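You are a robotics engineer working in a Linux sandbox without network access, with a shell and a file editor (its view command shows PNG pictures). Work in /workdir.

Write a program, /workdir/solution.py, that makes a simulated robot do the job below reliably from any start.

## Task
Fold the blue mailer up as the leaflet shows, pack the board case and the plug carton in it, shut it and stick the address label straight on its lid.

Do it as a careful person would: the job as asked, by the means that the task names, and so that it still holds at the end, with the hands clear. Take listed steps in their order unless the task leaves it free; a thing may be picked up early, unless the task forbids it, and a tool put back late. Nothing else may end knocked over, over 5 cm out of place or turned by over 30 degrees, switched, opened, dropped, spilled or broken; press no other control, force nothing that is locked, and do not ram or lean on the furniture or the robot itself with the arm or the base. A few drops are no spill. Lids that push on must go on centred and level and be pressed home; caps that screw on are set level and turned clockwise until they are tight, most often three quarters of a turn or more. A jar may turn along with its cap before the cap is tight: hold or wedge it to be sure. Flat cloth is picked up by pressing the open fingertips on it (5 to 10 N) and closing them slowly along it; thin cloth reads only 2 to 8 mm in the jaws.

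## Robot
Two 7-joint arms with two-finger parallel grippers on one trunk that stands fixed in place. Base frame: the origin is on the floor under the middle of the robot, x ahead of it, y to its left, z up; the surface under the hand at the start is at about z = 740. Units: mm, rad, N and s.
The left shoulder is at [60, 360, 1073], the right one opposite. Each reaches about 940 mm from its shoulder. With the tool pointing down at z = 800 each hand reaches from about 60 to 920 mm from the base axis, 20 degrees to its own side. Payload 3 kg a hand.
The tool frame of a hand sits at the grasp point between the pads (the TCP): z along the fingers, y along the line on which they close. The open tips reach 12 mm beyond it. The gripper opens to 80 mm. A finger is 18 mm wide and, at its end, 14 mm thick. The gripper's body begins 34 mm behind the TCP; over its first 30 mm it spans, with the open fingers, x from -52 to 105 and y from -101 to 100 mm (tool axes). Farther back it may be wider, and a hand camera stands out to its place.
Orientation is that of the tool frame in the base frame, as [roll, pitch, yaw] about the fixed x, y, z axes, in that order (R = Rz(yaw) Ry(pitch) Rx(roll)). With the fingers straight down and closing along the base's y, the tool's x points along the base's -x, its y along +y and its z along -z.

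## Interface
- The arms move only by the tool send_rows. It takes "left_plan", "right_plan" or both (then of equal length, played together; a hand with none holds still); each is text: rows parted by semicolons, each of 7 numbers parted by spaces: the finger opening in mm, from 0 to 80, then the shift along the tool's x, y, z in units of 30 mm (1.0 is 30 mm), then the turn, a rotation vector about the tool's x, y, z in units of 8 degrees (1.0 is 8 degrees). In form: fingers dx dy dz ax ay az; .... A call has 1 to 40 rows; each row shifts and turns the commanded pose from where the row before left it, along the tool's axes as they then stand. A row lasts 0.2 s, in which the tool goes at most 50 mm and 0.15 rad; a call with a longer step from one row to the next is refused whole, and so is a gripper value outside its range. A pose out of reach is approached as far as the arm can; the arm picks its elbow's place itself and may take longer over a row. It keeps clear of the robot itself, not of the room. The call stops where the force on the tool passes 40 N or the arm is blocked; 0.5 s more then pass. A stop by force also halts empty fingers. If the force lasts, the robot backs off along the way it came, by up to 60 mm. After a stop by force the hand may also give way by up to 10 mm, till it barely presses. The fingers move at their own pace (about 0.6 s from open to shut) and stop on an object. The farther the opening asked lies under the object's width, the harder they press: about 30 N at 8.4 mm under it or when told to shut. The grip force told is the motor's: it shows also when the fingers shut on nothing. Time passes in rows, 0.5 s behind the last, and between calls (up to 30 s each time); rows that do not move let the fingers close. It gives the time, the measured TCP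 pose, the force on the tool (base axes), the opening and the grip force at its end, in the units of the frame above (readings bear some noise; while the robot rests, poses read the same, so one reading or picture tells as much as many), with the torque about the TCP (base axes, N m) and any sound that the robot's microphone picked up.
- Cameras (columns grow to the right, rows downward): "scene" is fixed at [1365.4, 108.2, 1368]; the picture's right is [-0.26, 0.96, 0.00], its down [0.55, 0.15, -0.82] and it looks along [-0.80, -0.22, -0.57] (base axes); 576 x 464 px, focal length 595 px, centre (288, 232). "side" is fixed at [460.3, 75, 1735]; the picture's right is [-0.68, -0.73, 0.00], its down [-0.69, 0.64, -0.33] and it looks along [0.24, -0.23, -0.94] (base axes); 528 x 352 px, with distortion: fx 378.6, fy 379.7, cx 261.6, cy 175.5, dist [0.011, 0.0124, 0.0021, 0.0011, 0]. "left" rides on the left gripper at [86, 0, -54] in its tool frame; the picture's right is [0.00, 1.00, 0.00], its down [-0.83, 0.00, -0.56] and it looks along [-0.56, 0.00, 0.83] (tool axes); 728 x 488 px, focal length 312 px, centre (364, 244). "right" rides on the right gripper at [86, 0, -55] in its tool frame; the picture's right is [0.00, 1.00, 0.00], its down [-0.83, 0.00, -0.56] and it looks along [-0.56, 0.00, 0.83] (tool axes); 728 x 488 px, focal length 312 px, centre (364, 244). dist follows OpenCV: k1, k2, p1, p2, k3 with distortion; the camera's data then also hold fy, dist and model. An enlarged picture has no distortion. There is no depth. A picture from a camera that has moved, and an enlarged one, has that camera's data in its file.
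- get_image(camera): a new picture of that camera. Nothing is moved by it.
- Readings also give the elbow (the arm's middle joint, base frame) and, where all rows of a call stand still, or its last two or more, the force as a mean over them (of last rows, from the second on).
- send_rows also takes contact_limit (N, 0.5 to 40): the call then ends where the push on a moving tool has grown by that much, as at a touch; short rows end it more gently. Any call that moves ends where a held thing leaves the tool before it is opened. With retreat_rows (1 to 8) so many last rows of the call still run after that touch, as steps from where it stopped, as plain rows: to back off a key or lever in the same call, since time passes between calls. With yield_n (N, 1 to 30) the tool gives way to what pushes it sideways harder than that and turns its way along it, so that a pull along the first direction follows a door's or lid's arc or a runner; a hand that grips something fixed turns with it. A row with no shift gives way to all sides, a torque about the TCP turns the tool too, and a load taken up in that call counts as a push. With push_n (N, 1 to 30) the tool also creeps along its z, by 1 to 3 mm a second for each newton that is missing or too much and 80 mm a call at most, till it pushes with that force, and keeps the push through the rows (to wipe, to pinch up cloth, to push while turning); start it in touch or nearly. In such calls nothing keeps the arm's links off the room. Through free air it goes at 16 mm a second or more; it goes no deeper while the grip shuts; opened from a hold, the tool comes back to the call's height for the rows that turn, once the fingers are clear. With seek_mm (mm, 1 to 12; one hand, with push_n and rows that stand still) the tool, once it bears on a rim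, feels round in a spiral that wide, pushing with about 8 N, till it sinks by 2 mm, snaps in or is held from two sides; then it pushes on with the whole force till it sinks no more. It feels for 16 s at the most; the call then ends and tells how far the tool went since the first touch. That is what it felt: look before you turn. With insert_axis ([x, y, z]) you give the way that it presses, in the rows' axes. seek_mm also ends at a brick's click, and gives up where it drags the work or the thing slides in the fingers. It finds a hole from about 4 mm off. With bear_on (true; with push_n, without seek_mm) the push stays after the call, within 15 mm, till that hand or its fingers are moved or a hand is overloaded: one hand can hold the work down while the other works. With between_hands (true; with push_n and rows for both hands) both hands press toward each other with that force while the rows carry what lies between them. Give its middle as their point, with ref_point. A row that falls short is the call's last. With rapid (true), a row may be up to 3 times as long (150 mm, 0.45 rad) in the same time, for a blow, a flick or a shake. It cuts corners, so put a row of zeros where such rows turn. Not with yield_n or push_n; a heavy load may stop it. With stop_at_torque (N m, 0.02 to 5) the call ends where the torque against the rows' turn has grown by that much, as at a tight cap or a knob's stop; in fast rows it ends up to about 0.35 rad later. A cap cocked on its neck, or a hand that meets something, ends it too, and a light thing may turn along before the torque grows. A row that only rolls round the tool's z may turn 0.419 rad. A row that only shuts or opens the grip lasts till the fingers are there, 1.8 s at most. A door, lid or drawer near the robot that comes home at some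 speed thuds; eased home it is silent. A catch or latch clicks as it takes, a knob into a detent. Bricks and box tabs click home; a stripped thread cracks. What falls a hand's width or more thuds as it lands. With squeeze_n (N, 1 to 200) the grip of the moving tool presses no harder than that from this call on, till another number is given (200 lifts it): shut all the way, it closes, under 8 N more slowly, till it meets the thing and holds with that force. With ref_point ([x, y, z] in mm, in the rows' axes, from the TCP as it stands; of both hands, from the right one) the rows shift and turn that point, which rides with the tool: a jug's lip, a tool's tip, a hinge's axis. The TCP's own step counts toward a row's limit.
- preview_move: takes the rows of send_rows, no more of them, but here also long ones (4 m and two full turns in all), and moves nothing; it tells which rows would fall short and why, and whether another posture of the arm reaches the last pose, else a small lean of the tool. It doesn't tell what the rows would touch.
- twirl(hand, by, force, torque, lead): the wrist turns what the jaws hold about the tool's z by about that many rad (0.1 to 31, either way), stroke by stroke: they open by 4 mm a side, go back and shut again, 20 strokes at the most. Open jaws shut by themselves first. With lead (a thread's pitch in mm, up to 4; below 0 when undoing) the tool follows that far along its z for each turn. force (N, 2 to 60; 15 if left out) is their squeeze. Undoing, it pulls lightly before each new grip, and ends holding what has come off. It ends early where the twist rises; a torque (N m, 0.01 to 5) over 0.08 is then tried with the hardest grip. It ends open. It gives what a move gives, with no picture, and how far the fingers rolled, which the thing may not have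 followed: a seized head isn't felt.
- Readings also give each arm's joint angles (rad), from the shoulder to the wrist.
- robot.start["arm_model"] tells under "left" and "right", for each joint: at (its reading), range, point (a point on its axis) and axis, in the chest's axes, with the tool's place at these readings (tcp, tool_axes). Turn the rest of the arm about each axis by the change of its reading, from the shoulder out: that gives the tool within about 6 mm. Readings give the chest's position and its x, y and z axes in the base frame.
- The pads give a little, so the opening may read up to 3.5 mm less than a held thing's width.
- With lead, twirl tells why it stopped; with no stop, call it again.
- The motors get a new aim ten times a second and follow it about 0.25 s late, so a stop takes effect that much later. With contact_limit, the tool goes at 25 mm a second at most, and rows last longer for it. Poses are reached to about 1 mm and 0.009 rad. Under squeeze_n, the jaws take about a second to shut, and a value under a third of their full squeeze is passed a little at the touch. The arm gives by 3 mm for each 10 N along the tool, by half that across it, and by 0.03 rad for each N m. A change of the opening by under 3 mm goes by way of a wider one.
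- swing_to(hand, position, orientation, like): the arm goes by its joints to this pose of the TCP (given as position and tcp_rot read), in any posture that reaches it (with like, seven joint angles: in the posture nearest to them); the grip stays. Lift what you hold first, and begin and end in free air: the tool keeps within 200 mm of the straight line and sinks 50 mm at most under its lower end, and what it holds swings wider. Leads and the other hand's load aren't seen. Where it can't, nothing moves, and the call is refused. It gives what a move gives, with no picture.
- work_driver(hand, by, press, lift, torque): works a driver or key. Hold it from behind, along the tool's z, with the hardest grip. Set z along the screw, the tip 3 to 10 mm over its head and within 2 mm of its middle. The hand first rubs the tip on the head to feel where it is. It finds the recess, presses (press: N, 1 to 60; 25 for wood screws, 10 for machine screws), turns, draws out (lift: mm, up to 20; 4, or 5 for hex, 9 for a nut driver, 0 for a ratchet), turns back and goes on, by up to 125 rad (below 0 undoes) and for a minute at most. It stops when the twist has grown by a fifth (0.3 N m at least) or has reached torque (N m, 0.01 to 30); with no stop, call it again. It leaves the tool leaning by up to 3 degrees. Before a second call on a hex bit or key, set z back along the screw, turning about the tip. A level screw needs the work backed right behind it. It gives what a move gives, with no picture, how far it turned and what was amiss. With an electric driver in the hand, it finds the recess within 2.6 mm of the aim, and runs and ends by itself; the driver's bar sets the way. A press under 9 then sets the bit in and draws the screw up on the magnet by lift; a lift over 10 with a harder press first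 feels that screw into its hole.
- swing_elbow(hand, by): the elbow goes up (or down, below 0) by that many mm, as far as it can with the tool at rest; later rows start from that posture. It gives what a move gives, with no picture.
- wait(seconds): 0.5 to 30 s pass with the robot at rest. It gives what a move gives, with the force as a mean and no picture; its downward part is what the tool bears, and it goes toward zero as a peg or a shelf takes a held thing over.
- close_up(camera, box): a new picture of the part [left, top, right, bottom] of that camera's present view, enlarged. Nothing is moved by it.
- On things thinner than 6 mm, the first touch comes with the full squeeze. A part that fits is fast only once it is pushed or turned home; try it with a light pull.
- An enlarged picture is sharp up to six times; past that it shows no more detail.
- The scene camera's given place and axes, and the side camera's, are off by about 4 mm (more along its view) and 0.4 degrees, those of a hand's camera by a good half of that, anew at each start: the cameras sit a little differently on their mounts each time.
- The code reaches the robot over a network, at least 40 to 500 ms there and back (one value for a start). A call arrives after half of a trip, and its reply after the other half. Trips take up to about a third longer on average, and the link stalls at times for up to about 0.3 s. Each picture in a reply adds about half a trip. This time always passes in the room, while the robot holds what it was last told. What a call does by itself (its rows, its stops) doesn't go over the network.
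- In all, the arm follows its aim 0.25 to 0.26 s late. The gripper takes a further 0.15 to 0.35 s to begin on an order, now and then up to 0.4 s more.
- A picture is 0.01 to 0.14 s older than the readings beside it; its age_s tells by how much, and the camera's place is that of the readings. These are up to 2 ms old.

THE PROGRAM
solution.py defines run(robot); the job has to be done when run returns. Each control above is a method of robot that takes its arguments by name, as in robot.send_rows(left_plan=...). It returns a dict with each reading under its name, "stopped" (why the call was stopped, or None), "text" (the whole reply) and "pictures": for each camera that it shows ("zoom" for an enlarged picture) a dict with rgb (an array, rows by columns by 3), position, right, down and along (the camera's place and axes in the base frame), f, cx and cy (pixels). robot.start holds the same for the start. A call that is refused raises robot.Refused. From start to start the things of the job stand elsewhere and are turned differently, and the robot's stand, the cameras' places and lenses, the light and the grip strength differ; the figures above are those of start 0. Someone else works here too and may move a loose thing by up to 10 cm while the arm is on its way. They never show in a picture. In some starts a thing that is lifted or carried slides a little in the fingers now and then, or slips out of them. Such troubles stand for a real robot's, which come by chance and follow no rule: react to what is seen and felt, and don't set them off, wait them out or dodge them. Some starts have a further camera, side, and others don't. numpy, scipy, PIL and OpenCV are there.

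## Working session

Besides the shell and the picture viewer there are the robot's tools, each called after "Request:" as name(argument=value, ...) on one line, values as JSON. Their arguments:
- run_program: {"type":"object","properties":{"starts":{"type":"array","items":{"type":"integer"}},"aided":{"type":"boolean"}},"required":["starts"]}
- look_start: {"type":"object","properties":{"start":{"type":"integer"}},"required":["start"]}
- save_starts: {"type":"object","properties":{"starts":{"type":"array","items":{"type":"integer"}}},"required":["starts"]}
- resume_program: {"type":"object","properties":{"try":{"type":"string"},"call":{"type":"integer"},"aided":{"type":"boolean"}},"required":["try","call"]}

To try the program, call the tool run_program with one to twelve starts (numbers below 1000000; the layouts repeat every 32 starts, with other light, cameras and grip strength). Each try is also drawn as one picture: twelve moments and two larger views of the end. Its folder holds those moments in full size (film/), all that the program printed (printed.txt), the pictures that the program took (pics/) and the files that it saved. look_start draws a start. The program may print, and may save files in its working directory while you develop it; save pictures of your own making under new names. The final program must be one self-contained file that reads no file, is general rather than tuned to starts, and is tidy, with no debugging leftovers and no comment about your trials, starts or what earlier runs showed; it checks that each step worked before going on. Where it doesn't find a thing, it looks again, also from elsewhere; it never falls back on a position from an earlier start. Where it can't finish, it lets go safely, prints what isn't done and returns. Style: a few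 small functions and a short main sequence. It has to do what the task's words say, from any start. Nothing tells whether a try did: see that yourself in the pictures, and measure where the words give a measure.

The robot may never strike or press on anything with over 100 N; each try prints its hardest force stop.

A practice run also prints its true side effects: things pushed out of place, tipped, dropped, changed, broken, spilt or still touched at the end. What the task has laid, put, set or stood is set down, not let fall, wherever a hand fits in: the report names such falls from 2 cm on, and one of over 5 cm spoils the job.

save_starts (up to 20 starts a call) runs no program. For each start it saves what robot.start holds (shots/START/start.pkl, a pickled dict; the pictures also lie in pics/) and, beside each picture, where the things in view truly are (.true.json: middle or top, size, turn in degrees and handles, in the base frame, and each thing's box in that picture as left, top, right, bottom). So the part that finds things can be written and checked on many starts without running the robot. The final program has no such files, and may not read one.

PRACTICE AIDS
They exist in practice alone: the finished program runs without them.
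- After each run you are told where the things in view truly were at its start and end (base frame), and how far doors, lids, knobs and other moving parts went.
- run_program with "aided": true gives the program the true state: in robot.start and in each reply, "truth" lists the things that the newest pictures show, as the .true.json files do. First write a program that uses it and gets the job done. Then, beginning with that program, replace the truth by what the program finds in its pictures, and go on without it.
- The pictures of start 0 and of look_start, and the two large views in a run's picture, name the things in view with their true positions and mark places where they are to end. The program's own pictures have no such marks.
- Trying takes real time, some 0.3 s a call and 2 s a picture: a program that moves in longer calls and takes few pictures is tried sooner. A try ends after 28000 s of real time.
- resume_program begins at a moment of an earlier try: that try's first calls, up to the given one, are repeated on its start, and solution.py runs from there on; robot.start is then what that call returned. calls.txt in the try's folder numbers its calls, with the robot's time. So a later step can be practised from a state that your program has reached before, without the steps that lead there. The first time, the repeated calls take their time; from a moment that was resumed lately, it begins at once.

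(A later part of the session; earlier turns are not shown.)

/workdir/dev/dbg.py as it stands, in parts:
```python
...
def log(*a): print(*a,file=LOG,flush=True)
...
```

Request:
run_program(starts=[0,2,7,12], aided=true)

```text
start 0: the program ran to its end; ended at 849 s after 428 calls; force stops 0; side effects: none; picture: runs/052_start0/film.png
truly, at the start (base frame, mm): blue mailer middle [619.0, -42.0, 741.0], turned -171.0 degrees; board case middle [910.0, -261.0, 748.0], turned 99.0 degrees; blue mailer inside top [619.0, -46.0, 743.0], turned -171.0 degrees; plug carton middle [837.0, -142.0, 748.0], turned -177.0 degrees; address label middle [420.0, -212.0, 815.0], turned -172.0 degrees; label feeder middle [425.0, -253.0, 777.0], turned -172.0 degrees; blue mailer right lid wing middle [542.0, -227.0, 741.0], turned to 0.0 degrees (shut 90.0, open 0.0); blue mailer right back ear middle [518.0, -143.0, 741.0], turned to 0.0 degrees (shut 90.0, open 0.0); blue mailer lid middle [644.0, -211.0, 741.0], turned to -0.0 degrees (shut 90.0, open 0.0); blue mailer tuck flap middle [656.0, -291.0, 741.0], turned to -0.0 degrees (shut 90.0, open 0.0); leaflet middle [695.0, -433.0, 873.0], turned 180.0 degrees; blue mailer right wall top middle [465.0, -66.0, 741.0], turned to 0.0 degrees (shut 90.0, open 0.0); blue mailer right inner wall middle [433.0, -71.0, 741.0], turned to 0.0 degrees (shut 90.0, open 0.0); blue mailer back wall middle [632.0, -128.0, 741.0], turned to -0.0 degrees (shut 90.0, open 0.0); blue mailer right outer wall middle [497.0, -61.0, 741.0], turned to -0.0 degrees (shut 90.0, open 0.0); blue mailer front wall middle [606.0, 42.0, 741.0], turned to 0.0 degrees (shut 90.0, open 0.0)
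truly, at the end (base frame, mm): blue mailer middle [590.0, 5.0, 741.0], turned -92.0 degrees; address label middle [420.0, -212.0, 815.0], turned -172.0 degrees; blue mailer left lid wing middle [590.0, 85.0, 815.0], turned to 95.3 degrees (shut 90.0, open 0.0); blue mailer left wall top middle [593.0, 96.0, 801.0], turned to 89.0 degrees (shut 90.0, open 0.0); blue mailer left outer wall middle [593.0, 99.0, 771.0], turned to 89.5 degrees (shut 90.0, open 0.0); blue mailer left inner wall middle [593.0, 92.0, 772.0], turned to 90.3 degrees (shut 90.0, open 0.0); blue mailer left back ear middle [624.0, 95.0, 769.0], turned to 89.5 degrees (shut 90.0, open 0.0); blue mailer right wall top middle [587.0, -85.0, 801.0], turned to 90.3 degrees (shut 90.0, open 0.0); blue mailer right lid wing middle [585.0, -72.0, 815.0], turned to 102.9 degrees (shut 90.0, open 0.0); blue mailer right outer wall middle [587.0, -88.0, 771.0], turned to 89.5 degrees (shut 90.0, open 0.0); blue mailer right inner wall middle [588.0, -81.0, 771.0], turned to 89.1 degrees (shut 90.0, open 0.0); blue mailer lid middle [600.0, 5.0, 832.0], turned to 53.5 degrees (shut 90.0, open 0.0); blue mailer tuck flap middle [531.0, 7.0, 857.0], turned to 49.6 degrees (shut 90.0, open 0.0); label feeder middle [425.0, -253.0, 777.0], turned -172.0 degrees; leaflet middle [695.0, -433.0, 873.0], turned 180.0 degrees; blue mailer back wall middle [646.0, 4.0, 771.0], turned to 91.3 degrees (shut 90.0, open 0.0)
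truly, parts that move: blue mailer right lid wing turns from 90 (shut) to 0 (open) degrees: 0 at the start, -3.4 to 172 on the way, 102.9 at the end; blue mailer right back ear turns from 90 (shut) to 0 (open) degrees: 0 at the start, -68.1 to 153.5 on the way, 89.5 at the end; blue mailer lid turns from 90 (shut) to 0 (open) degrees: -0 at the start, -3.8 to 87.6 on the way, 53.5 at the end; blue mailer tuck flap turns from 90 (shut) to 0 (open) degrees: -0 at the start, -0.5 to 103.8 on the way, 49.6 at the end; blue mailer right wall top turns from 90 (shut) to 0 (open) degrees: 0 at the start, -0.4 to 98.5 on the way, 90.3 at the end; blue mailer right inner wall turns from 90 (shut) to 0 (open) degrees: 0 at the start, 0 to 111.1 on the way, 89.1 at the end; blue mailer back wall turns from 90 (shut) to 0 (open) degrees: -0 at the start, -0 to 159.7 on the way, 91.3 at the end; blue mailer right outer wall turns from 90 (shut) to 0 (open) degrees: -0 at the start, -0.6 to 90.4 on the way, 89.5 at the end
TROUBLE lid 2080

start 2: the program ran to its end; ended at 556 s after 309 calls; force stops 0; side effects: plug carton was let fall 2 cm into its place; picture: runs/052_start2/film.png
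truly, at the start (base frame, mm): blue mailer middle [586.0, -33.0, 741.0], turned -161.0 degrees; board case middle [844.0, -247.0, 748.0], turned -131.0 degrees; blue mailer inside top [587.0, -37.0, 743.0], turned -161.0 degrees; plug carton middle [849.0, 68.0, 748.0], turned 153.0 degrees; address label middle [352.0, -188.0, 815.0], turned -170.0 degrees; label feeder middle [360.0, -228.0, 777.0], turned -170.0 degrees; blue mailer right lid wing middle [542.0, -229.0, 741.0], turned to 0.0 degrees (shut 90.0, open 0.0); blue mailer right back ear middle [504.0, -150.0, 741.0], turned to 0.0 degrees (shut 90.0, open 0.0); blue mailer left front ear middle [668.0, 84.0, 741.0], turned to -0.0 degrees (shut 90.0, open 0.0); leaflet middle [645.0, -433.0, 873.0], turned 180.0 degrees; blue mailer right inner wall middle [408.0, -93.0, 741.0], turned to 0.0 degrees (shut 90.0, open 0.0); blue mailer right wall top middle [438.0, -83.0, 741.0], turned to 0.0 degrees (shut 90.0, open 0.0); blue mailer right outer wall middle [469.0, -72.0, 741.0], turned to -0.0 degrees (shut 90.0, open 0.0); blue mailer front wall middle [559.0, 48.0, 741.0], turned to 0.0 degrees (shut 90.0, open 0.0); blue mailer lid middle [640.0, -195.0, 741.0], turned to -0.0 degrees (shut 90.0, open 0.0); blue mailer back wall middle [613.0, -115.0, 741.0], turned to -0.0 degrees (shut 90.0, open 0.0)
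truly, at the end (base frame, mm): blue mailer middle [479.0, 3.0, 741.0], turned -90.0 degrees; board case middle [481.0, -25.0, 751.0], turned 180.0 degrees; plug carton middle [746.0, 62.0, 748.0], turned 150.0 degrees; address label middle [352.0, -188.0, 815.0], turned -170.0 degrees; label feeder middle [360.0, -228.0, 777.0], turned -170.0 degrees; blue mailer right lid wing middle [533.0, -100.0, 856.0], turned to -1.1 degrees (shut 90.0, open 0.0); blue mailer right wall top middle [479.0, -87.0, 801.0], turned to 87.2 degrees (shut 90.0, open 0.0); blue mailer right outer wall middle [479.0, -90.0, 771.0], turned to 89.5 degrees (shut 90.0, open 0.0); blue mailer right inner wall middle [479.0, -83.0, 772.0], turned to 92.1 degrees (shut 90.0, open 0.0); knurled nut middle [933.0, 5.0, 761.0], turned 180.0 degrees; blue mailer left lid wing middle [532.0, 107.0, 856.0], turned to -0.0 degrees (shut 90.0, open 0.0); blue mailer lid middle [533.0, 4.0, 855.0], turned to 0.1 degrees (shut 90.0, open 0.0); blue mailer back wall middle [534.0, 4.0, 771.0], turned to 91.2 degrees (shut 90.0, open 0.0); blue mailer tuck flap middle [530.0, 4.0, 936.0], turned to 0.8 degrees (shut 90.0, open 0.0); knurled nut middle [933.0, -65.0, 761.0], turned 180.0 degrees; leaflet middle [645.0, -433.0, 873.0], turned 180.0 degrees
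truly, parts that move: blue mailer right lid wing turns from 90 (shut) to 0 (open) degrees: 0 at the start, -1.9 to 0.1 on the way, -1.1 at the end; blue mailer right back ear turns from 90 (shut) to 0 (open) degrees: 0 at the start, -69.1 to 154.7 on the way, 89.5 at the end; blue mailer left front ear turns from 90 (shut) to 0 (open) degrees: -0 at the start, -21.6 to 158.7 on the way, 89.5 at the end; blue mailer right inner wall turns from 90 (shut) to 0 (open) degrees: 0 at the start, 0 to 111.5 on the way, 92.1 at the end; blue mailer right wall top turns from 90 (shut) to 0 (open) degrees: 0 at the start, -0.3 to 99.3 on the way, 87.2 at the end; blue mailer right outer wall turns from 90 (shut) to 0 (open) degrees: -0 at the start, -0.5 to 90.4 on the way, 89.5 at the end; blue mailer front wall turns from 90 (shut) to 0 (open) degrees: 0 at the start, 0 to 144.1 on the way, 89.9 at the end; blue mailer lid turns from 90 (shut) to 0 (open) degrees: -0 at the start, -4.1 to 7.6 on the way, 0.1 at the end
TROUBLE take 1444

start 7: the program ran to its end; ended at 726 s after 405 calls; force stops 0; side effects: ship box lid is still touched; ship box left dust is still touched; picture: runs/052_start7/film.png
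truly, at the start (base frame, mm): blue mailer middle [585.0, -74.0, 741.0], turned 176.0 degrees; board case middle [813.0, -234.0, 748.0], turned -127.0 degrees; blue mailer inside top [584.0, -78.0, 743.0], turned 176.0 degrees; plug carton middle [843.0, 14.0, 748.0], turned -157.0 degrees; address label middle [365.0, -246.0, 815.0], turned -176.0 degrees; label feeder middle [369.0, -287.0, 777.0], turned -176.0 degrees; blue mailer right lid wing middle [468.0, -236.0, 741.0], turned to 0.0 degrees (shut 90.0, open 0.0); blue mailer left front ear middle [706.0, 2.0, 741.0], turned to -0.0 degrees (shut 90.0, open 0.0); blue mailer tuck flap middle [566.0, -324.0, 741.0], turned to -0.0 degrees (shut 90.0, open 0.0); blue mailer front wall middle [591.0, 12.0, 741.0], turned to 0.0 degrees (shut 90.0, open 0.0); leaflet middle [657.0, -485.0, 873.0], turned 180.0 degrees; blue mailer lid middle [572.0, -243.0, 741.0], turned to -0.0 degrees (shut 90.0, open 0.0); blue mailer right back ear middle [464.0, -149.0, 741.0], turned to 0.0 degrees (shut 90.0, open 0.0); blue mailer right front ear middle [477.0, 20.0, 741.0], turned to -0.0 degrees (shut 90.0, open 0.0); blue mailer left outer wall middle [707.0, -83.0, 741.0], turned to -0.0 degrees (shut 90.0, open 0.0); blue mailer back wall middle [578.0, -159.0, 741.0], turned to -0.0 degrees (shut 90.0, open 0.0)
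truly, at the end (base frame, mm): blue mailer middle [507.0, 85.0, 741.0], turned -101.0 degrees; board case middle [516.0, 53.0, 752.0], turned 171.0 degrees; blue mailer inside top [511.0, 85.0, 742.0], turned -101.0 degrees; plug carton middle [524.0, 49.0, 769.0], turned 167.0 degrees; address label middle [365.0, -246.0, 815.0], turned -176.0 degrees; blue mailer left lid wing middle [551.0, 164.0, 846.0], turned to 90.6 degrees (shut 90.0, open 0.0); blue mailer tuck flap middle [566.0, 80.0, 915.0], turned to -84.1 degrees (shut 90.0, open 0.0); blue mailer lid middle [555.0, 80.0, 853.0], turned to 20.2 degrees (shut 90.0, open 0.0); blue mailer left wall top middle [525.0, 176.0, 797.0], turned to 84.7 degrees (shut 90.0, open 0.0); blue mailer left back ear middle [559.0, 168.0, 769.0], turned to 89.4 degrees (shut 90.0, open 0.0); blue mailer left inner wall middle [524.0, 171.0, 768.0], turned to 94.6 degrees (shut 90.0, open 0.0); blue mailer left outer wall middle [526.0, 178.0, 767.0], turned to 89.5 degrees (shut 90.0, open 0.0); blue mailer back wall middle [566.0, 75.0, 771.0], turned to 84.0 degrees (shut 90.0, open 0.0); blue mailer right lid wing middle [520.0, 8.0, 851.0], turned to 102.7 degrees (shut 90.0, open 0.0); blue mailer front wall middle [453.0, 98.0, 770.0], turned to 91.3 degrees (shut 90.0, open 0.0); blue mailer right wall top middle [489.0, -1.0, 803.0], turned to 90.0 degrees (shut 90.0, open 0.0)
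truly, parts that move: blue mailer right lid wing turns from 90 (shut) to 0 (open) degrees: 0 at the start, -1.3 to 172 on the way, 102.7 at the end; blue mailer left front ear turns from 90 (shut) to 0 (open) degrees: -0 at the start, -24.3 to 160.6 on the way, 89.5 at the end; blue mailer tuck flap turns from 90 (shut) to 0 (open) degrees: -0 at the start, -140 to 8.9 on the way, -84.1 at the end; blue mailer front wall turns from 90 (shut) to 0 (open) degrees: 0 at the start, 0 to 145.1 on the way, 91.3 at the end; blue mailer lid turns from 90 (shut) to 0 (open) degrees: -0 at the start, -4.4 to 58.5 on the way, 20.2 at the end; blue mailer right back ear turns from 90 (shut) to 0 (open) degrees: 0 at the start, -70.3 to 153.1 on the way, 89.5 at the end; blue mailer right front ear turns from 90 (shut) to 0 (open) degrees: -0 at the start, -24.3 to 160.7 on the way, 89.5 at the end; blue mailer left outer wall turns from 90 (shut) to 0 (open) degrees: -0 at the start, -0 to 90.5 on the way, 89.5 at the end
TROUBLE lid 1887

start 12: the program ran to its end; ended at 335 s after 153 calls; force stops 0; side effects: none; picture: runs/052_start12/film.png
truly, at the start (base frame, mm): blue mailer middle [587.0, 36.0, 741.0], turned 177.0 degrees; board case middle [830.0, -250.0, 748.0], turned 115.0 degrees; blue mailer inside top [587.0, 32.0, 743.0], turned 177.0 degrees; plug carton middle [799.0, -114.0, 748.0], turned 27.0 degrees; address label middle [360.0, -204.0, 815.0], turned -179.0 degrees; leaflet middle [645.0, -433.0, 873.0], turned 180.0 degrees; blue mailer front wall middle [591.0, 122.0, 741.0], turned to -0.0 degrees (shut 90.0, open 0.0); label feeder middle [360.0, -245.0, 777.0], turned -179.0 degrees; blue mailer right front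 ear middle [477.0, 127.0, 741.0], turned to -0.0 degrees (shut 90.0, open 0.0); blue mailer tuck flap middle [573.0, -215.0, 741.0], turned to -0.0 degrees (shut 90.0, open 0.0); blue mailer left front ear middle [706.0, 115.0, 741.0], turned to -0.0 degrees (shut 90.0, open 0.0); blue mailer right outer wall middle [464.0, 43.0, 741.0], turned to -0.0 degrees (shut 90.0, open 0.0); blue mailer left outer wall middle [710.0, 30.0, 741.0], turned to -0.0 degrees (shut 90.0, open 0.0); blue mailer right wall top middle [431.0, 45.0, 741.0], turned to 0.0 degrees (shut 90.0, open 0.0); blue mailer back wall middle [582.0, -50.0, 741.0], turned to -0.0 degrees (shut 90.0, open 0.0); blue mailer left wall top middle [743.0, 28.0, 741.0], turned to 0.0 degrees (shut 90.0, open 0.0)
truly, at the end (base frame, mm): blue mailer middle [582.0, 0.0, 741.0], turned 97.0 degrees; board case middle [830.0, -250.0, 748.0], turned 115.0 degrees; blue mailer inside top [578.0, -1.0, 743.0], turned 97.0 degrees; plug carton middle [799.0, -114.0, 748.0], turned 27.0 degrees; address label middle [360.0, -204.0, 815.0], turned -179.0 degrees; blue mailer left wall top middle [593.0, -90.0, 802.0], turned to 69.9 degrees (shut 90.0, open 0.0); blue mailer left lid wing middle [531.0, -111.0, 856.0], turned to -0.0 degrees (shut 90.0, open 0.0); blue mailer right front ear middle [628.0, 121.0, 770.0], turned to -9.6 degrees (shut 90.0, open 0.0); blue mailer right lid wing middle [505.0, 95.0, 856.0], turned to -1.3 degrees (shut 90.0, open 0.0); blue mailer left outer wall middle [593.0, -93.0, 771.0], turned to 89.7 degrees (shut 90.0, open 0.0); blue mailer left inner wall middle [592.0, -85.0, 774.0], turned to 107.5 degrees (shut 90.0, open 0.0); blue mailer right inner wall middle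 [559.0, 186.0, 743.0], turned to 0.3 degrees (shut 90.0, open 0.0); blue mailer right wall top middle [563.0, 154.0, 742.0], turned to -0.4 degrees (shut 90.0, open 0.0); blue mailer left back ear middle [560.0, -94.0, 771.0], turned to 89.5 degrees (shut 90.0, open 0.0); blue mailer right outer wall middle [567.0, 122.0, 742.0], turned to 0.7 degrees (shut 90.0, open 0.0); blue mailer right back ear middle [494.0, 98.0, 769.0], turned to -41.2 degrees (shut 90.0, open 0.0)
truly, parts that move: blue mailer front wall turns from 90 (shut) to 0 (open) degrees: -0 at the start, -0.5 to 144.4 on the way, 89.9 at the end; blue mailer right front ear turns from 90 (shut) to 0 (open) degrees: -0 at the start, -22.5 to -0 on the way, -9.6 at the end; blue mailer tuck flap turns from 90 (shut) to 0 (open) degrees: -0 at the start, -0 to 0.9 on the way, 0.8 at the end; blue mailer left front ear turns from 90 (shut) to 0 (open) degrees: -0 at the start, -22.5 to 160.2 on the way, 89.5 at the end; blue mailer right outer wall turns from 90 (shut) to 0 (open) degrees: -0 at the start, -0.6 to 2.3 on the way, 0.7 at the end; blue mailer left outer wall turns from 90 (shut) to 0 (open) degrees: -0 at the start, -0 to 90.5 on the way, 89.7 at the end; blue mailer right wall top turns from 90 (shut) to 0 (open) degrees: 0 at the start, -0.4 to 0 on the way, -0.4 at the end; blue mailer back wall turns from 90 (shut) to 0 (open) degrees: -0 at the start, -0 to 160.2 on the way, 86.2 at the end
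TROUBLE lock 811
```

```bash
cd /workdir; ls -la --time-style=full-iso runs/052_start*/log.txt; cat > lg <<'E'
#!/bin/bash
# lg START [pattern] [width] [RUN]
d=$(ls -d /workdir/runs/${4:-*}_start$1 | tail -1)
grep -E "${2:-.}" $d/log.txt | sed 's/the force on the tool changed by as much.*/touch/; s/stops so far.*//' | cut -c1-${3:-200}
E
./lg 12 "raise_side|straddle|lock_side|LOOK|TROUBLE" 170
```

```text
-rw-r--r-- 1 agent agent 46893 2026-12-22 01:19:52.784964095 +0000 runs/052_start0/log.txt
-rw-r--r-- 1 agent agent 12648 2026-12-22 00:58:42.120920302 +0000 runs/052_start12/log.txt
-rw-r--r-- 1 agent agent 35097 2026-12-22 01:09:16.980942182 +0000 runs/052_start2/log.txt
-rw-r--r-- 1 agent agent 41055 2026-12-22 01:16:39.368957429 +0000 runs/052_start7/log.txt
LOOK start 
LOOK cal1 
LOOK cal2 
LOOK F B=31 F=86 efl=-10 efr=-10
LOOK B B=98 F=69 L=1 T=1 ebl=-72 ebr=-42 efl=-10 efr=-10
LOOK H B=96 F=82 L=1 T=1 ebl=-72 ebr=-42 efl=-10 efr=-10
LOOK held B=91 F=90 L=1 T=1 ebl=-72 ebr=-42 efl=-10 efr=-10
LOOK ears B=84 F=90 T=1 ebl=87 ebr=-42 efl=93 efr=-10 wr=-2
#117 raise_side<job t269 L[-61.5 56.9 45.1] g3 f[0.6 1. -0.5] Or=2 M[582,1,759]/-83/9  
#118 raise_side<job t272 R[233.7 6.7 23.2] g0 f[0.2 0.5 0.3] q[-0. 0.6 0.2 2.1 0.6 0.5 -3.6] M[582,1,760]/-83/9  
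#119 raise_side<job t274 fl[-3 0 -1] R[219.5 6.6 21.7] g0 f[3. 0.2 0. ] q[-0.1 0.6 0.3 2.1 0.5 0.5 -3.5] M[582,2,759]/-83/9  
#120 raise_side<job t276 L[-57.2 57.4 36.4] g3 f[-3. -0.1 3. ] R[210.1 6.1 22.8] g0 f[3.6 -0.3 0. ] q[-0.2 0.6 0.4 2.1 0.4 0.5 -3.5] Il=10 Ol=14 Tl=11 M[582,1,741]/-83/0 
#121 raise_side<job t279 fl[-2 1 4] R[170.7 5.9 64.6] g0 f[1.9 0.6 1.3] q[-0.3 0.6 0.5 2.1 0.4 0.5 -3.4] Il=14 Ol=36 Tl=20 M[582,2,741]/-83/0  
#122 raise_side<job t283 fl[-2 1 4] R[107.9 6.7 82.5] g0 f[0.3 0.2 -0.2] Il=4 Ol=84 Tl=11 M[582,1,742]/-83/0 ebl=89  
#123 raise_side<job t286 fl[-1 1 4] R[100.4 3.2 76. ] g70 f[-0.2 -1.7 2.3] Il=12 Ol=89 Tl=48 M[582,2,741]/-83/0  
#124 raise_side<job t288 fl[-2 0 4] R[87.5 1.8 57.2] g70 f[1.1 0.7 1.1] Il=10 Tl=84 M[582,1,741]/-83/0 ebl=91  
#125 straddle<job t290 fl[-2 0 4] R[89.1 4.3 46.7] g70 f[-0.2 -2.1 2.3] Il=18 Tl=96  
#126 straddle<job t292 fl[-1 0 5] R[78.7 5.5 47.6] g46 f[-0.2 0.1 1.5] B=86 Tl=98  
#127 straddle<job t294 fl[0 0 5] R[80.8 6.3 41.4] g37 f[-1.8 -0.5 2.4] Il=36  
#128 straddle<job t296 fl[0 1 5] R[83.6 5.9 36. ] g28 f[-1.5 -0.3 2.6] Il=52 M[582,0,741]/-83/0  
#129 lock_side<job t298 fl[0 -1 4] R[84.6 5.8 33.5] g24 f[-0.1 0.2 0. ] Il=59  
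#130 raise_elbow<lock_side elbow right t299 [ 0.   0.9  0.5  1.6 -0.4  1.2 -2.6] -> [ 0.   0.9  0.5  1.6 -0.4  1.2 -2.6] 
#131 lock_side<job t301 fl[0 0 5] R[86. 5.7 33.7] g21 f[-2.7 1. 2.1] Il=72 Tl=90  
#132 raise_elbow<lock_side elbow right t302 [ 0.   0.9  0.5  1.6 -0.4  1.2 -2.6] -> [ 0.   0.9  0.5  1.6 -0.4  1.2 -2.6] 
#133 lock_side<job t304 fl[1 1 4] R[87.2 5.4 34.4] g17 f[-1.5 -0.7 2.1] Il=85 Tl=82 ebl=89 efl=89  
#134 raise_elbow<lock_side elbow right t306 [-0.   0.9  0.6  1.6 -0.3  1.2 -2.6] -> [ 0.2  0.8  0.3  1.6 -0.1  1.1 -2.8] 
#135 lock_side<job t308 fl[1 0 4] R[87.8 5.1 34.1] g14 f[-3.5 -0.2 2.3] Il=93 Tl=77  
#136 lock_side<job t310 fl[2 0 4] R[88.5 4.8 34.2] g13 f[-6.6 -0.7 3.8] Il=106 Tl=70 M[582,-1,742]/-83/0  
#137 lock_side<job t312 fl[3 1 4] R[90.2 5.1 34.6] g11 f[-1.5 -1.5 5.5] M[582,-1,741]/-83/0  
#138 lock_side<job t317 fl[2 -1 4] R[85.4 7.2 73.5] g0 f[1.1 -0.5 0.1] Il=108 M[582,-1,742]/-83/0  
#139 lock_side<job t319 fl[1 -1 5] R[86.7 6. 67.7] g0 f[-0.3 -0.4 2. ] M[582,-1,741]/-83/0  
#140 lock_side<job t320 fl[1 0 4] R[86.6 6. 67.4] g0 f[1.4 -1.9 6.4]   
#141 lock_side<job t322 fl[1 0 4] R[86.7 6.1 67.3] g0 f[1.2 -5.5 12.5]   
#142 lock_side<job t323 fl[2 0 4] R[86.6 6.2 67.2] g0 f[1.5 -5.5 15.6] M[582,0,741]/-83/0  
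#143 lock_side<job t324 fl[1 0 3] R[88.7 20.3 108.4] g0 f[-0.2 0.5 -1.1] M[582,0,742]/-83/0  
LOOK locked B=86 F=90 Il=108 Ol=90 Or=1 T=1 Tl=70 ebl=90 ebr=-41 efl=90 efr=-10 wr=-1
TROUBLE lock
```

```bash
cd /workdir && for s in 0 2 7; do echo "== $s"; ./lg $s "lock_side" 150 | grep -v elbow | awk '/R\[8[5-9]\.?[0-9]* [0-9.]* (6|5)|L\[8[5-9]\.?[0-9]* [0-9.]* (6|5)|click/' | sed 's/lock_side<job//; s/M\[[^ ]*//'; done; ./lg 12 "slide|pinch_front|let_go" 170
```

```text
== 0
#136  t307 fl[1 1 5] R[91.3 4.4 33.6] g9 f[-2.8 -1.6 1.6] Il=100 Tl=80   heard: click, click | hardest press of base, t
#138  t314 fl[1 0 6] R[89.4 4.8 66.8] g0 f[-0.2 -0.5 2.1] Il=98   hardest press of base, trunk or arm so far: 33 N
#139  t315 fl[1 0 6] R[89.3 4.9 66.7] g0 f[0.9 -1.6 4.1]   hardest press of base, trunk or arm so far: 33 N
#140  t317 fl[0 1 5] R[88.4 5.1 66.2] g0 f[0.9 -2.7 9.1]   hardest press of base, trunk or arm so far: 33 N
#141  t318 fl[2 1 5] R[88.1 5.2 65.7] g0 f[3.2 -4.7 12.4] Il=94 Tl=85  hardest press of base, trunk or arm so far: 33 N
#142  t320 fl[1 1 6] R[87.9 5.3 65.5] g0 f[4.2 -7.3 13.4] Tl=87  hardest press of base, trunk or arm so far: 33 N
#143  t322 fl[2 2 6] R[87.8 5.6 65.2] g0 f[3.4 -7.4 19.9] Il=90 Tl=90   hardest press of base, trunk or arm so far: 33 
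#207  t444 L[92. 4.2 35.5] g10 f[-0.7 0.5 0.7] fr[1 0 7] Ir=100 Tr=80   heard: click, click | hardest press of base, tr
#209  t451 L[86.9 6.9 68.6] g0 f[0.3 0.1 0.4] fr[1 1 6]   hardest press of base, trunk or arm so far: 33 N
#210  t452 L[87.6 5.7 66.8] g0 f[-0.1 -0. 0.5] fr[2 0 6]   hardest press of base, trunk or arm so far: 33 N
#211  t454 L[87.6 5.7 66.4] g0 f[0.1 -1.6 3.8] fr[0 0 5]   hardest press of base, trunk or arm so far: 33 N
#212  t456 L[87.1 5.6 66.2] g0 f[0. -2.5 8.2] fr[0 1 5]   hardest press of base, trunk or arm so far: 33 N
#213  t457 L[86.9 5.7 66. ] g0 f[0.3 -1.4 11.9] fr[1 1 6] Ir=98 Tr=82  hardest press of base, trunk or arm so far: 33 N
#214  t459 L[86.3 5.8 65.3] g0 f[1.1 -5.9 14.9] fr[2 1 5] Ir=92 Tr=88  hardest press of base, trunk or arm so far: 33 N
#215  t460 L[86.3 5.8 64.9] g0 f[-0.5 -3.8 17.8] fr[0 1 5] Ir=89 Tr=92  hardest press of base, trunk or arm so far: 33 N
== 2
#135  t281 fl[-1 -1 6] R[90.6 5.3 34. ] g10 f[0.2 -0.2 -0.5] Il=100 Tl=80  heard: click, click | hardest press of base, trunk or arm so f
#137  t287 fl[1 0 5] R[87.5 6. 66.7] g0 f[0.2 -0.7 0.9]   hardest press of base, trunk or arm so far: 42 N | 
#138  t288 fl[0 0 4] R[87.4 6.1 66.5] g0 f[2.1 -1.6 4.5]   hardest press of base, trunk or arm so far: 42 N | 
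#139  t289 fl[0 1 4] R[86.3 5.8 66.1] g0 f[0.7 -3.9 9.6]   hardest press of base, trunk or arm so far: 42 N | 
#140  t291 fl[0 0 4] R[86. 6. 65.6] g0 f[1.8 -4.6 13.1] Il=94 Tl=86  hardest press of base, trunk or arm so far: 42 N | 
#141  t292 fl[1 1 5] R[86.1 6.1 65.3] g0 f[1.4 -4.7 15.5] Il=91 Tl=89  hardest press of base, trunk or arm so far: 42 N | 
#202  t399 L[88.9 5.5 38.9] g9 f[1.4 1.5 3.9] fr[-1 2 5] Ir=100 Tr=80  heard: click, click | hardest press of base, trunk or arm so far: 
== 7
#135  t277 fl[-3 -2 7] R[89.9 6.8 33.3] g10 f[3.6 1.2 0. ] Il=101 Tl=80   heard: click, click
#207  t404 L[89.7 5.4 33.3] g10 f[-2.1 -0.2 3.4] fr[1 1 7] Ir=100 Tr=80  heard: click, click
#209  t410 L[86.5 5. 66.6] g0 f[0.6 -1.4 4.3] fr[0 0 8]   
#210  t411 L[86.2 5.2 66.4] g0 f[1.3 -2.1 6.2] fr[1 0 8]   
#211  t412 L[85.4 5.3 66.3] g0 f[1. -3.8 10.8] fr[0 1 8] Ir=98  
#212  t414 L[85.2 5.4 65.8] g0 f[2.6 -5. 13.3] fr[0 1 8] Ir=94 Tr=86  
#213  t415 L[85.1 5.2 65.1] g0 f[3.4 -7.2 17.3] fr[1 1 6] Ir=89 Tr=92  
#74 pinch_front<job t177 L[-67.4 58.6 34.5] g40 f[0.6 -0.2 -0.5] B=93 M[588,34,741]/-4/0  
#75 pinch_front<job t178 L[-67.2 55.6 36. ] g3 f[-0.2 0.1 4.7] B=91 F=90 M[587,33,742]/-4/0  
#76 slide<job t182 L[-68.2 55.8 35.8] g3 f[1.3 -0.7 2.3] M[513,6,742]/-29/0  
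#77 slide<job t188 L[-68.5 55.3 35.7] g3 f[-2. -2.7 5.8] q[-0.5 0.9 0.9 2.1 -0.9 0.5 -0.6] B=89 M[519,7,742]/-90/0  
#78 slide<job t191 L[-68.4 53.8 35.6] g3 f[-0.9 -3.8 7.8] q[-0.4 1. 0.9 1.8 -0.8 0.6 -0.8] F=88 M[591,11,742]/-90/0  
#79 let_go<job t195 L[-68.5 53.2 36.6] g36 f[0.4 -0.2 -0.2] q[-0.5 1. 0.9 1.8 -0.8 0.6 -0.8] F=86 M[591,11,741]/-90/0  
#80 raise_elbow<let_go elbow left t197 [-0.5  1.   0.9  1.8 -0.8  0.6 -0.8] -> [ 0.   0.7  0.4  1.9  0.1  0.5 -1.4] 
#81 let_go<job t198 L[-88.1 54.2 100.5] g36 f[-0.3 -0.4 -1. ] B=96 F=82 M[582,-3,741]/-83/0  
#86 pinch_front<job t202 L[-56.6 58.9 36.8] g40 f[-1. 0.4 -0.4] B=93  
#87 raise_elbow<pinch_front elbow left t204 [-0.1  0.8  0.5  2.   0.3  0.3 -1.4] -> [ 0.4  0.7  0.1  1.9  0.9  0.4 -1.9] 
#88 pinch_front<job t205 L[-56.8 56.5 36.7] g3 f[-0.4 0.1 0.5] B=91 F=90 M[582,-2,742]/-83/0  
#145 let_go<job t329 L[-55.7 56.3 36. ] g36 f[-0.8 0.4 0.4] M[582,0,741]/-83/0  
#146 let_go<job t330 L[-89.1 54. 93.4] g36 f[0.7 0.7 0.1]   
```

```bash
cd /workdir && ./lg 0 "LOOK (wing|shut)|swing_lid|tuck_flap|press_lid" 170 | sed 's/<job//'; echo; ./lg 2 "draw_nearer|take|put_in|TROUBLE" 170 | sed 's/<job//' | tail -32
```

```text
LOOK wing B=91 F=90 Il=90 Ir=89 Ol=90 Or=90 T=1 Tl=89 Tr=90 ebl=90 ebr=90 efl=90 efr=90 wr=-1
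LOOK wingheld B=91 F=90 Il=90 Ir=89 Ol=90 Or=90 T=1 Tl=89 Tr=90 ebl=90 ebr=90 efl=90 efr=90 wr=-1
LOOK wing B=91 F=90 Il=90 Ir=89 Ol=90 Or=90 T=1 Tl=89 Tr=90 ebl=90 ebr=90 efl=90 efr=90 wl=103 wr=-1
LOOK wingheld B=91 F=90 Il=90 Ir=89 Ol=90 Or=90 T=1 Tl=89 Tr=90 ebl=90 ebr=90 efl=90 efr=90 wl=95 wr=-1
LOOK wings B=91 F=90 Il=90 Ir=89 Ol=90 Or=90 T=1 Tl=89 Tr=90 ebl=90 ebr=90 efl=90 efr=90 wl=95 wr=103
#390 swing_lid t774 L[0.4 -89. 211.5] g0 f[-0.1 0.2 0.3] R[93.8 -2. 71.7] g50 f[-0.3 0.5 -0.7]   hardest press of base, trunk or arm so far: 33 N
#391 press<swing_lid t776 R[96.4 -1.1 60.4] g50 f[0.2 -0.8 6.5]   hardest press of base, trunk or arm so far: 33 N
#393 swing_lid t783 L[-1.4 60.6 132.4] g0 f[0.5 -0.3 1.6] fr[0 -1 10] L=60 T=3 M[555,7,741]/93/0 C[557,-25,751]/3/0 C[557,42,751]/3/0  hardest press of base, trunk or
#394 swing_lid t786 L[-1. 77.3 81. ] g0 f[0.7 0.8 0.4] fr[0 -1 10] L=82  hardest press of base, trunk or arm so far: 33 N
#395 tuck_flap t792 R[-0.3 -60.2 77.6] g50 f[-0. 0.7 0.4]   hardest press of base, trunk or arm so far: 33 N
#396 press<tuck_flap t794 R[-0.8 -59.1 58.8] g50 f[0.2 0.1 0.8]   hardest press of base, trunk or arm so far: 33 N
#399 tuck_flap t799 L[0.8 107.5 75.7] g0 f[-1. 1.2 0.4] fr[0 1 9] L=84  hardest press of base, trunk or arm so far: 33 N
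#400 tuck_flap t801 L[0.6 105.6 56.5] g0 f[-0.5 1.1 4.5] fr[0 0 9] L=88 T=13  hardest press of base, trunk or arm so far: 33 N
#401 tuck_flap t803 L[0.5 102.5 47.9] g0 f[0.9 5.8 4.9] fr[0 0 9] T=27  hardest press of base, trunk or arm so far: 33 N
#402 tuck_flap t805 L[0.2 98. 41.3] g0 f[-1.5 6.2 5. ] fr[0 0 10] T=42  hardest press of base, trunk or arm so far: 33 N
#403 tuck_flap t807 L[-0. 93.1 39.7] g0 f[-1.4 6.5 2.3] fr[1 2 12] L=86 T=49 M[557,6,741]/92/0 C[558,-25,751]/3/0 C[559,42,751]/3/0  hardest press of base, trunk or a
#404 tuck_flap t808 L[-0. 92.1 39.2] g0 f[-1.3 6.8 2.9] fr[1 1 10] T=51 M[557,6,742]/92/0 C[558,-25,752]/3/0  hardest press of base, trunk or arm so far: 33 N
#405 tuck_flap t810 L[-0.3 88.6 39.2] g0 f[-1.1 7. 1.3] fr[0 -1 12] T=54 M[559,6,742]/92/0 C[560,-25,752]/2/0 C[561,42,751]/2/0  hardest press of base, trunk or arm s
#406 tuck_flap t811 L[-0.4 87.1 38.5] g0 f[-2.1 8.8 2.5] fr[1 0 11] T=56  hardest press of base, trunk or arm so far: 33 N
#407 tuck_flap t813 L[-0.2 88.4 45.1] g0 f[-1.3 4.4 0.7] fr[1 -2 11] L=84  hardest press of base, trunk or arm so far: 33 N
#408 tuck_flap t815 L[-0.3 83.8 54.6] g0 f[-1.2 6.9 0.3] fr[0 -4 9] L=78 T=67 M[560,6,742]/92/1 C[560,-25,752]/2/1 C[561,42,751]/2/1  hardest press of base, trunk or 
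#409 tuck_flap t817 L[0.7 78.2 70.6] g0 f[-3.4 5. 1.2] fr[1 -3 10] L=68 T=78 M[560,6,742]/92/0 C[560,-26,752]/2/0 C[561,42,751]/2/0  hardest press of base, trunk or a
#410 tuck_flap t819 L[0.3 69.9 88.1] g0 f[-1.8 4. 0.9] fr[1 -4 11] L=58 T=88  hardest press of base, trunk or arm so far: 33 N
#411 tuck_flap t821 L[0.2 60.8 90.2] g0 f[-0.3 3.8 0.3] fr[0 -5 11] L=55 T=103  hardest press of base, trunk or arm so far: 33 N
#412 tuck_flap t823 L[0.3 62.9 79.1] g0 f[0.3 3.8 3.7] fr[2 -4 12] L=61 M[560,6,741]/92/0 C[560,-26,751]/2/0  hardest press of base, trunk or arm so far: 33 N
#413 tuck_flap t825 L[1.1 64.4 71.9] g0 f[0.9 4.3 6.3] fr[1 -4 12]   hardest press of base, trunk or arm so far: 33 N
#414 tuck_flap t826 L[1.1 66.7 63.7] g0 f[2.1 5.9 7.6] fr[0 -3 11]   hardest press of base, trunk or arm so far: 33 N
#415 tuck_flap t829 L[0.2 87.4 70.2] g0 f[0.5 2.3 0.8] fr[1 -3 11] T=78 C[560,-25,751]/2/0  hardest press of base, trunk or arm so far: 33 N
#416 tuck_flap t832 R[230. -40.4 152.9] g50 f[-0.2 0.3 -0.1] L=63 T=76 M[561,6,741]/91/0 C[561,-26,751]/2/0 C[563,42,751]/2/0  hardest press of base, trunk or arm so 
#417 press_lid t836 L[-0.4 33.2 125.9] g0 f[-1. 0.7 0.1] L=54 T=60 M[573,6,741]/90/0 C[572,-26,751]/0/0 C[576,42,751]/0/0  hardest press of base, trunk or arm so far:
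#418 press_lid t839 L[-0.2 37.7 90.1] g0 f[0.8 0.2 0.5] L=74 M[585,6,741]/89/0 C[583,-28,751]/-1/0 C[588,42,751]/-1/0  hardest press of base, trunk or arm so far: 33 
#419 press_lid t841 L[-0.9 36.6 75.4] g0 f[-0.1 0.4 0.9] L=82 M[589,6,741]/88/0 C[587,-29,751]/-1/0 C[592,43,751]/-2/0  hardest press of base, trunk or arm so far: 33
#420 press_lid t843 L[-0.2 36. 67.5] g0 f[-0.6 1.6 4.4] L=86 T=54 M[590,5,741]/88/0 C[588,-29,751]/-1/0 C[593,42,751]/-2/0  hardest press of base, trunk or arm so far
#421 press_lid t844 L[0. 35.9 65.9] g0 f[-1.3 2.5 8.3] T=50  hardest press of base, trunk or arm so far: 33 N
#422 press_lid t847 L[-197.9 -37.5 149. ] g0 f[1.2 0. -0.2] L=54 C[593,43,751]/-2/0  hardest press of base, trunk or arm so far: 33 N
LOOK shut B=91 F=91 Il=90 Ir=89 L=54 Ol=90 Or=90 T=50 Tl=89 Tr=90 ebl=90 ebr=90 efl=90 efr=90 wl=95 wr=103

#262 put_in t497 R[-27.4 4.8 81.5] g53 f[-0.6 0.3 -0.8] C[482,-23,820]/0/5  hardest press of base, trunk or arm so far: 42 N | 
#263 put_in t498 R[-27.5 4.9 81.5] g53 f[-1.1 -0.2 -0.3]   hardest press of base, trunk or arm so far: 42 N | 
#264 put_in t500 R[-28.1 5.2 24.8] g53 f[0.1 0.6 -0.3] C[482,-24,763]/0/5  hardest press of base, trunk or arm so far: 42 N | 
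#265 put_in t502 R[-28. 5. 21.2] g53 f[-0.3 0.3 -0.7] C[482,-24,759]/0/5  hardest press of base, trunk or arm so far: 42 N | 
#266 put_in t503 R[-27.8 5.2 19. ] g53 f[-0.3 -0.4 0. ] C[482,-24,757]/0/5  hardest press of base, trunk or arm so far: 42 N | 
#267 put_in t504 R[-27.9 5.1 17.1] g53 f[0.6 0.1 0.4] C[482,-24,755]/0/5  hardest press of base, trunk or arm so far: 42 N | 
#268 put_in t506 R[-28.2 5. 16.7] g53 f[-1.1 0.7 5. ]   hardest press of base, trunk or arm so far: 42 N | 
#269 put_in t508 R[-28.4 4.9 16.7] g63 f[0.3 0.7 -0.3] M[479,3,741]/90/0 C[481,-25,751]/0/0  hardest press of base, trunk or arm so far: 42 N | 
#270 put_in t510 R[-254.9 11. 130.1] g63 f[1.1 0.4 -0.4] q[0.8 -0. -0.5 2.7 -0.1 0.4 0.3]   hardest press of base, trunk or arm so far: 42 N | 
#276 draw_nearer t517 L[776.1 100.6 114.8] g0 f[0.4 0.6 -0.6]   hardest press of base, trunk or arm so far: 42 N | 
#277 raise_elbow<draw_nearer elbow left t519 [-0.1  0.8  0.5  1.6 -0.4  0.5 -2.4] -> [ 0.2  0.8  0.1  1.6  0.2  0.4 -2.7] 
#278 draw_nearer t521 L[842. 72.6 36.3] g0 f[0.7 0.3 0.2]   hardest press of base, trunk or arm so far: 42 N | 
#279 draw_nearer t523 L[842. 72.3 25.3] g0 f[-0.3 0.3 0. ]   hardest press of base, trunk or arm so far: 42 N | 
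#280 draw_nearer t524 L[842. 72.3 25.2] g0 f[0.8 0.2 -0.2]   hardest press of base, trunk or arm so far: 42 N | 
#281 bear<draw_nearer t526 L[842.3 72.4 23. ] g0 f[-0.4 0.4 -0.2]   hardest press of base, trunk or arm so far: 42 N | 
#282 bear<draw_nearer t527 L[842. 72.6 22.2] g0 f[-0.5 0. 0.5]   hardest press of base, trunk or arm so far: 42 N | 
#283 bear<draw_nearer t528 L[842.1 72.6 22.1] g0 f[-1.9 0.1 3.3]   hardest press of base, trunk or arm so far: 42 N | 
#284 bear<draw_nearer t529 L[842.1 72.6 22.1] g0 f[-2.8 1. 5.6]   hardest press of base, trunk or arm so far: 42 N | 
#285 draw_nearer t531 L[811.2 69.8 20.7] g0 f[2.2 0.6 4.3] C[818,65,748]/-28/0  hardest press of base, trunk or arm so far: 42 N | 
#286 bear<draw_nearer t532 L[811.1 69.8 20.7] g0 f[2.2 0.1 4.1]   hardest press of base, trunk or arm so far: 42 N | 
#287 bear<draw_nearer t534 L[811.1 69.8 20.6] g0 f[1.7 0.7 5.8]   hardest press of base, trunk or arm so far: 42 N | 
#288 draw_nearer t535 L[779.3 66.3 19.8] g0 f[2.6 1. 4.9] C[787,62,748]/-29/0  hardest press of base, trunk or arm so far: 42 N | 
#289 draw_nearer t537 L[746.6 62.5 19.6] g0 f[2.6 1.4 3.4] C[755,59,748]/-28/0  hardest press of base, trunk or arm so far: 42 N | 
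#290 bear<draw_nearer t539 L[746.6 62.5 19.6] g0 f[1.1 -0.3 6.2]   hardest press of base, trunk or arm so far: 42 N | 
#291 draw_nearer t540 L[744.6 62. 113.3] g0 f[0.5 0.5 -0.1]   hardest press of base, trunk or arm so far: 42 N | 
#302 take t549 L[748.2 63.8 33.2] g80 f[-0.8 0.4 -1.4]   hardest press of base, trunk or arm so far: 42 N | 
#303 take t550 L[748.6 62.7 10.7] g80 f[0.6 0.3 0.1]   hardest press of base, trunk or arm so far: 42 N | 
#304 take t553 L[748.6 62.6 10.8] g39 f[0.8 -0.2 0. ]   hardest press of base, trunk or arm so far: 42 N | 
#305 take t555 L[748.6 63.2 108.7] g0 f[-0.1 0.4 0.3] C[746,62,748]/-30/0 stopped in row 7 (left hand): the held thing left the tool; the commanded pose is now the me
#306 take t556 L[749.4 62.4 105.3] g0 f[-1. 0. -0.2]   hardest press of base, trunk or arm so far: 42 N | 
LOOK taken B=91 F=90 Il=92 Ir=92 Ol=90 Or=90 T=1 Tl=87 Tr=87 ebl=90 ebr=90 efl=90 efr=90 wr=-1
TROUBLE take
```

```bash
cd /workdir && for s in 0 2; do echo == $s; grep -n "hardest" runs/052_start$s/log.txt | awk -F'so far: ' '{split($2,a," "); if(a[1]!=p){print substr($0,1,260); p=a[1]}}'; done; echo; ./lg 7 "take|put_in|LOOK (packed|taken)|fold_wing<job.*M\[|swing_lid|slide" 190 | sed 's/<job//' | tail -42
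```

```text
== 0
87:#81 slide<job t195 L[-59.5 52. 40.6] g4 f[22.6 -10.8 -0.8] B=95 F=85 L=3 M[651,0,745]/-87/2 wr=-3  the left forearm leant on something, up to 33 N | hardest press of base, trunk or arm so far: 33 N
== 2
83:#77 slide<job t171 L[-65.4 58.2 40.6] g4 f[2.7 1.9 1.3] B=88 Ol=2 T=-1 M[524,-3,744]/-82/2  the left forearm leant on something, up to 17 N | hardest press of base, trunk or arm so far: 42 N | stops so far: 1

#248 take t469 R[809.1 -238.7 7.5] g54 f[-0.4 0.2 -0.2]   
#249 take t471 R[809.2 -239.7 105.3] g54 f[0. -0.1 -0.4] C[813,-235,843]/53/6  
LOOK taken B=91 F=90 Il=95 Ir=89 Ol=90 Or=90 T=1 Tl=85 Tr=90 ebl=90 ebr=90 efl=90 efr=90 wr=-1
#251 put_in t477 R[-27.6 6.1 81.7] g54 f[-0.2 -0.3 -1. ] C[480,-76,819]/0/6  
#252 put_in t478 R[-27.8 6.1 81.8] g54 f[0.4 0.5 -0.4] C[480,-77,819]/0/6  
#253 put_in t480 R[-28.9 6.5 23.7] g54 f[0.4 -0. -0.4] C[479,-78,761]/0/6  
#254 put_in t481 R[-28.8 6.7 20.4] g54 f[-1. 0.4 -0.9] C[479,-78,758]/0/6  
#255 put_in t483 R[-28.6 6.6 18.1] g54 f[0.2 0.5 -0.8] C[479,-78,756]/0/6  
#256 put_in t484 R[-28.6 6.1 17.5] g54 f[-0.6 0.5 2. ] C[480,-78,755]/0/5  
#257 put_in t485 R[-27.8 5.9 16.9] g54 f[-1.7 0.2 5.7] C[480,-77,754]/0/5  
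#258 put_in t488 R[-27.8 5.8 17. ] g63 f[0.3 0.3 -0.4] M[479,-50,741]/90/0 C[480,-77,751]/0/0  
#259 put_in t490 R[-254.3 9.8 130.8] g63 f[0.5 -0.6 -0.6] q[0.8 -0.1 -0.6 2.7 -0.1 0.4 0.2]   
LOOK packed B=91 F=90 Il=95 Ir=89 Ol=90 Or=90 T=1 Tl=85 Tr=90 ebl=90 ebr=90 efl=90 efr=90 wr=-1
#291 take t530 R[760.2 -97.3 27.7] g79 f[0.5 -0.4 -0.5]   hardest press of base, trunk or arm so far: 40 N | 
#292 take t532 R[761.1 -98. 5.6] g79 f[0.8 0.7 -0.9]   hardest press of base, trunk or arm so far: 40 N | 
#293 take t534 R[760.8 -97.5 5.7] g39 f[0.4 0.3 -0.4] C[766,-96,748]/11/0  hardest press of base, trunk or arm so far: 40 N | 
#294 take t536 R[760.5 -98.9 105.2] g39 f[0.1 -0.4 0.4] C[766,-98,847]/11/0  hardest press of base, trunk or arm so far: 40 N | 
LOOK taken B=91 F=90 Il=95 Ir=89 L=4 Ol=90 Or=90 T=-84 Tl=85 Tr=90 ebl=90 ebr=90 efl=90 efr=90 wr=-1
#296 put_in t542 R[37.6 11.4 103.8] g39 f[-0.2 -0.5 -0.1] L=0 M[457,8,743]/107/1 C[469,-19,753]/17/1 C[473,-12,846]/0/0  hardest press of base, trunk or arm so far: 40 N | 
#297 put_in t543 R[37.4 6.1 78.7] g39 f[0.2 -0.4 -1.1] M[458,8,744]/107/3 C[470,-19,754]/17/3 C[479,-13,821]/0/0  hardest press of base, trunk or arm so far: 40 N | 
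#298 put_in t546 R[37.3 5.8 25.5] g39 f[-1.3 1.2 5.8] B=88 M[458,8,741]/107/0 C[470,-19,751]/17/0 C[479,-13,768]/0/0  hardest press of base, trunk or arm so far: 40 N | 
#299 put_in t547 R[37.7 5.3 25.3] g39 f[-2. 3. 11.4] C[479,-12,768]/0/0  hardest press of base, trunk or arm so far: 40 N | 
#300 put_in t549 R[37.7 5.4 25.6] g50 f[-0.6 -0.2 0.1] M[459,8,741]/107/0 C[471,-19,751]/17/0  hardest press of base, trunk or arm so far: 40 N | 
#301 put_in t552 R[-256.2 7.1 130.2] g50 f[0.4 -0.1 -0.3] q[0.6 -0. -0.5 2.7 -0.1 0.4 0.2]   hardest press of base, trunk or arm so far: 40 N | 
LOOK packed B=88 F=90 Il=95 Ir=89 L=1 Ol=90 Or=90 T=-84 Tl=85 Tr=90 ebl=90 ebr=90 efl=90 efr=90 wr=-1
#313 slide t564 R[-24.6 57. 39.4] g3 f[1.6 2.6 5.6] M[504,-44,741]/90/0 C[508,-74,751]/1/0 C[518,-70,768]/-16/0  hardest press of base, trunk or arm so far: 40 N | 
#322 fold_wing t578 L[86.6 -41. 118.4] g36 f[1.2 -1.2 -0.4] fr[0 2 6] L=4 M[505,-45,743]/90/1 C[508,-74,753]/0/1 C[518,-70,770]/-16/1 wl=89  hardest press of base, trunk or arm so far: 4
#325 fold_wing t582 L[72.7 -42.2 118.8] g31 f[2.8 0.1 0.2] fr[-1 1 6] M[505,-46,742]/90/1 C[509,-75,752]/0/1 C[519,-72,769]/-17/1 wl=117  hardest press of base, trunk or arm so far: 40 N
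#326 fold_wing t584 L[65.8 -43.4 118.2] g25 f[1.7 -1.2 -0.3] fr[-1 1 7] L=2 M[505,-46,742]/90/0 C[509,-75,752]/0/0 C[519,-72,768]/-17/0 wl=130  hardest press of base, trunk or arm so far
#327 fold_wing t586 L[60.6 -46.7 118. ] g20 f[0.2 1.3 0.8] fr[-1 0 4] M[505,-46,741]/90/0 C[509,-75,751]/0/0 wl=144  hardest press of base, trunk or arm so far: 40 N | 
#328 fold_wing t588 L[56.9 -50.8 117.9] g13 f[0.4 0.1 -0.5] fr[0 0 4] M[505,-46,742]/90/0 C[509,-76,751]/0/0 wl=159  hardest press of base, trunk or arm so far: 40 N | 
#331 fold_wing t604 L[214. -19.4 150.7] g40 f[0.6 -0. 0. ] fr[1 -1 6] B=91 M[505,-45,742]/90/0 C[509,-74,752]/1/0 C[519,-70,768]/-16/0  hardest press of base, trunk or arm so far: 40 N |
#351 fold_wing t628 fl[-1 1 9] R[87.1 -41.9 117.5] g35 f[1.4 -1.6 -0.9] L=4 M[505,-45,743]/90/2 C[508,-74,753]/1/2 C[518,-70,770]/-16/2 wr=89  hardest press of base, trunk or arm so far:
#353 fold_wing t630 fl[-1 0 9] R[78.8 -41.1 117.4] g36 f[1.8 0.2 -0.9] M[505,-45,743]/90/1 C[509,-74,753]/1/1 C[518,-70,770]/-16/1 wr=108  hardest press of base, trunk or arm so far: 40 
#354 fold_wing t632 fl[-1 -2 8] R[71.4 -42.1 117.8] g30 f[3.1 -1.5 -0.5] M[505,-45,742]/91/1 C[509,-74,752]/1/1 C[519,-70,769]/-16/1 wr=124  hardest press of base, trunk or arm so far: 4
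#355 fold_wing t633 fl[-1 0 8] R[65.2 -44.2 117.5] g26 f[1.1 0.7 -0.5] L=0 M[505,-45,742]/91/0 C[509,-74,752]/1/0 C[519,-70,768]/-16/0 wr=132  hardest press of base, trunk or arm so far:
#358 fold_wing t638 fl[-2 1 8] R[57. -51.9 118.2] g6 f[4. -1.9 1.5] M[504,-45,742]/90/0 C[508,-74,752]/1/0 C[518,-70,769]/-16/0 wr=172  hardest press of base, trunk or arm so far: 40 N |
#360 fold_wing t653 fl[0 1 7] R[214. -19.4 149. ] g40 f[-0.1 0.5 0. ] M[504,-47,742]/89/0 C[507,-76,752]/0/0 C[517,-72,768]/-17/0 wl=94  hardest press of base, trunk or arm so far: 40 N 
#369 swing_lid t662 L[0.9 -89.2 206.1] g0 f[-0. 0.3 -0.5] R[95.4 2.1 72.1] g50 f[0.4 0.2 -0.5]   hardest press of base, trunk or arm so far: 40 N | 
#370 press<swing_lid t664 R[96.2 0.9 59.9] g50 f[0.8 2.6 12.6]   hardest press of base, trunk or arm so far: 40 N | 
#371 swing_lid t669 L[-0.8 61.5 130.2] g0 f[-0.4 0.3 -1. ] fr[0 3 13] C[508,-76,751]/0/0  hardest press of base, trunk or arm so far: 40 N | 
#372 swing_lid t672 L[0.7 75.7 80.1] g0 f[0.5 -0.2 0.6] fr[1 3 13]   hardest press of base, trunk or arm so far: 40 N | 
```

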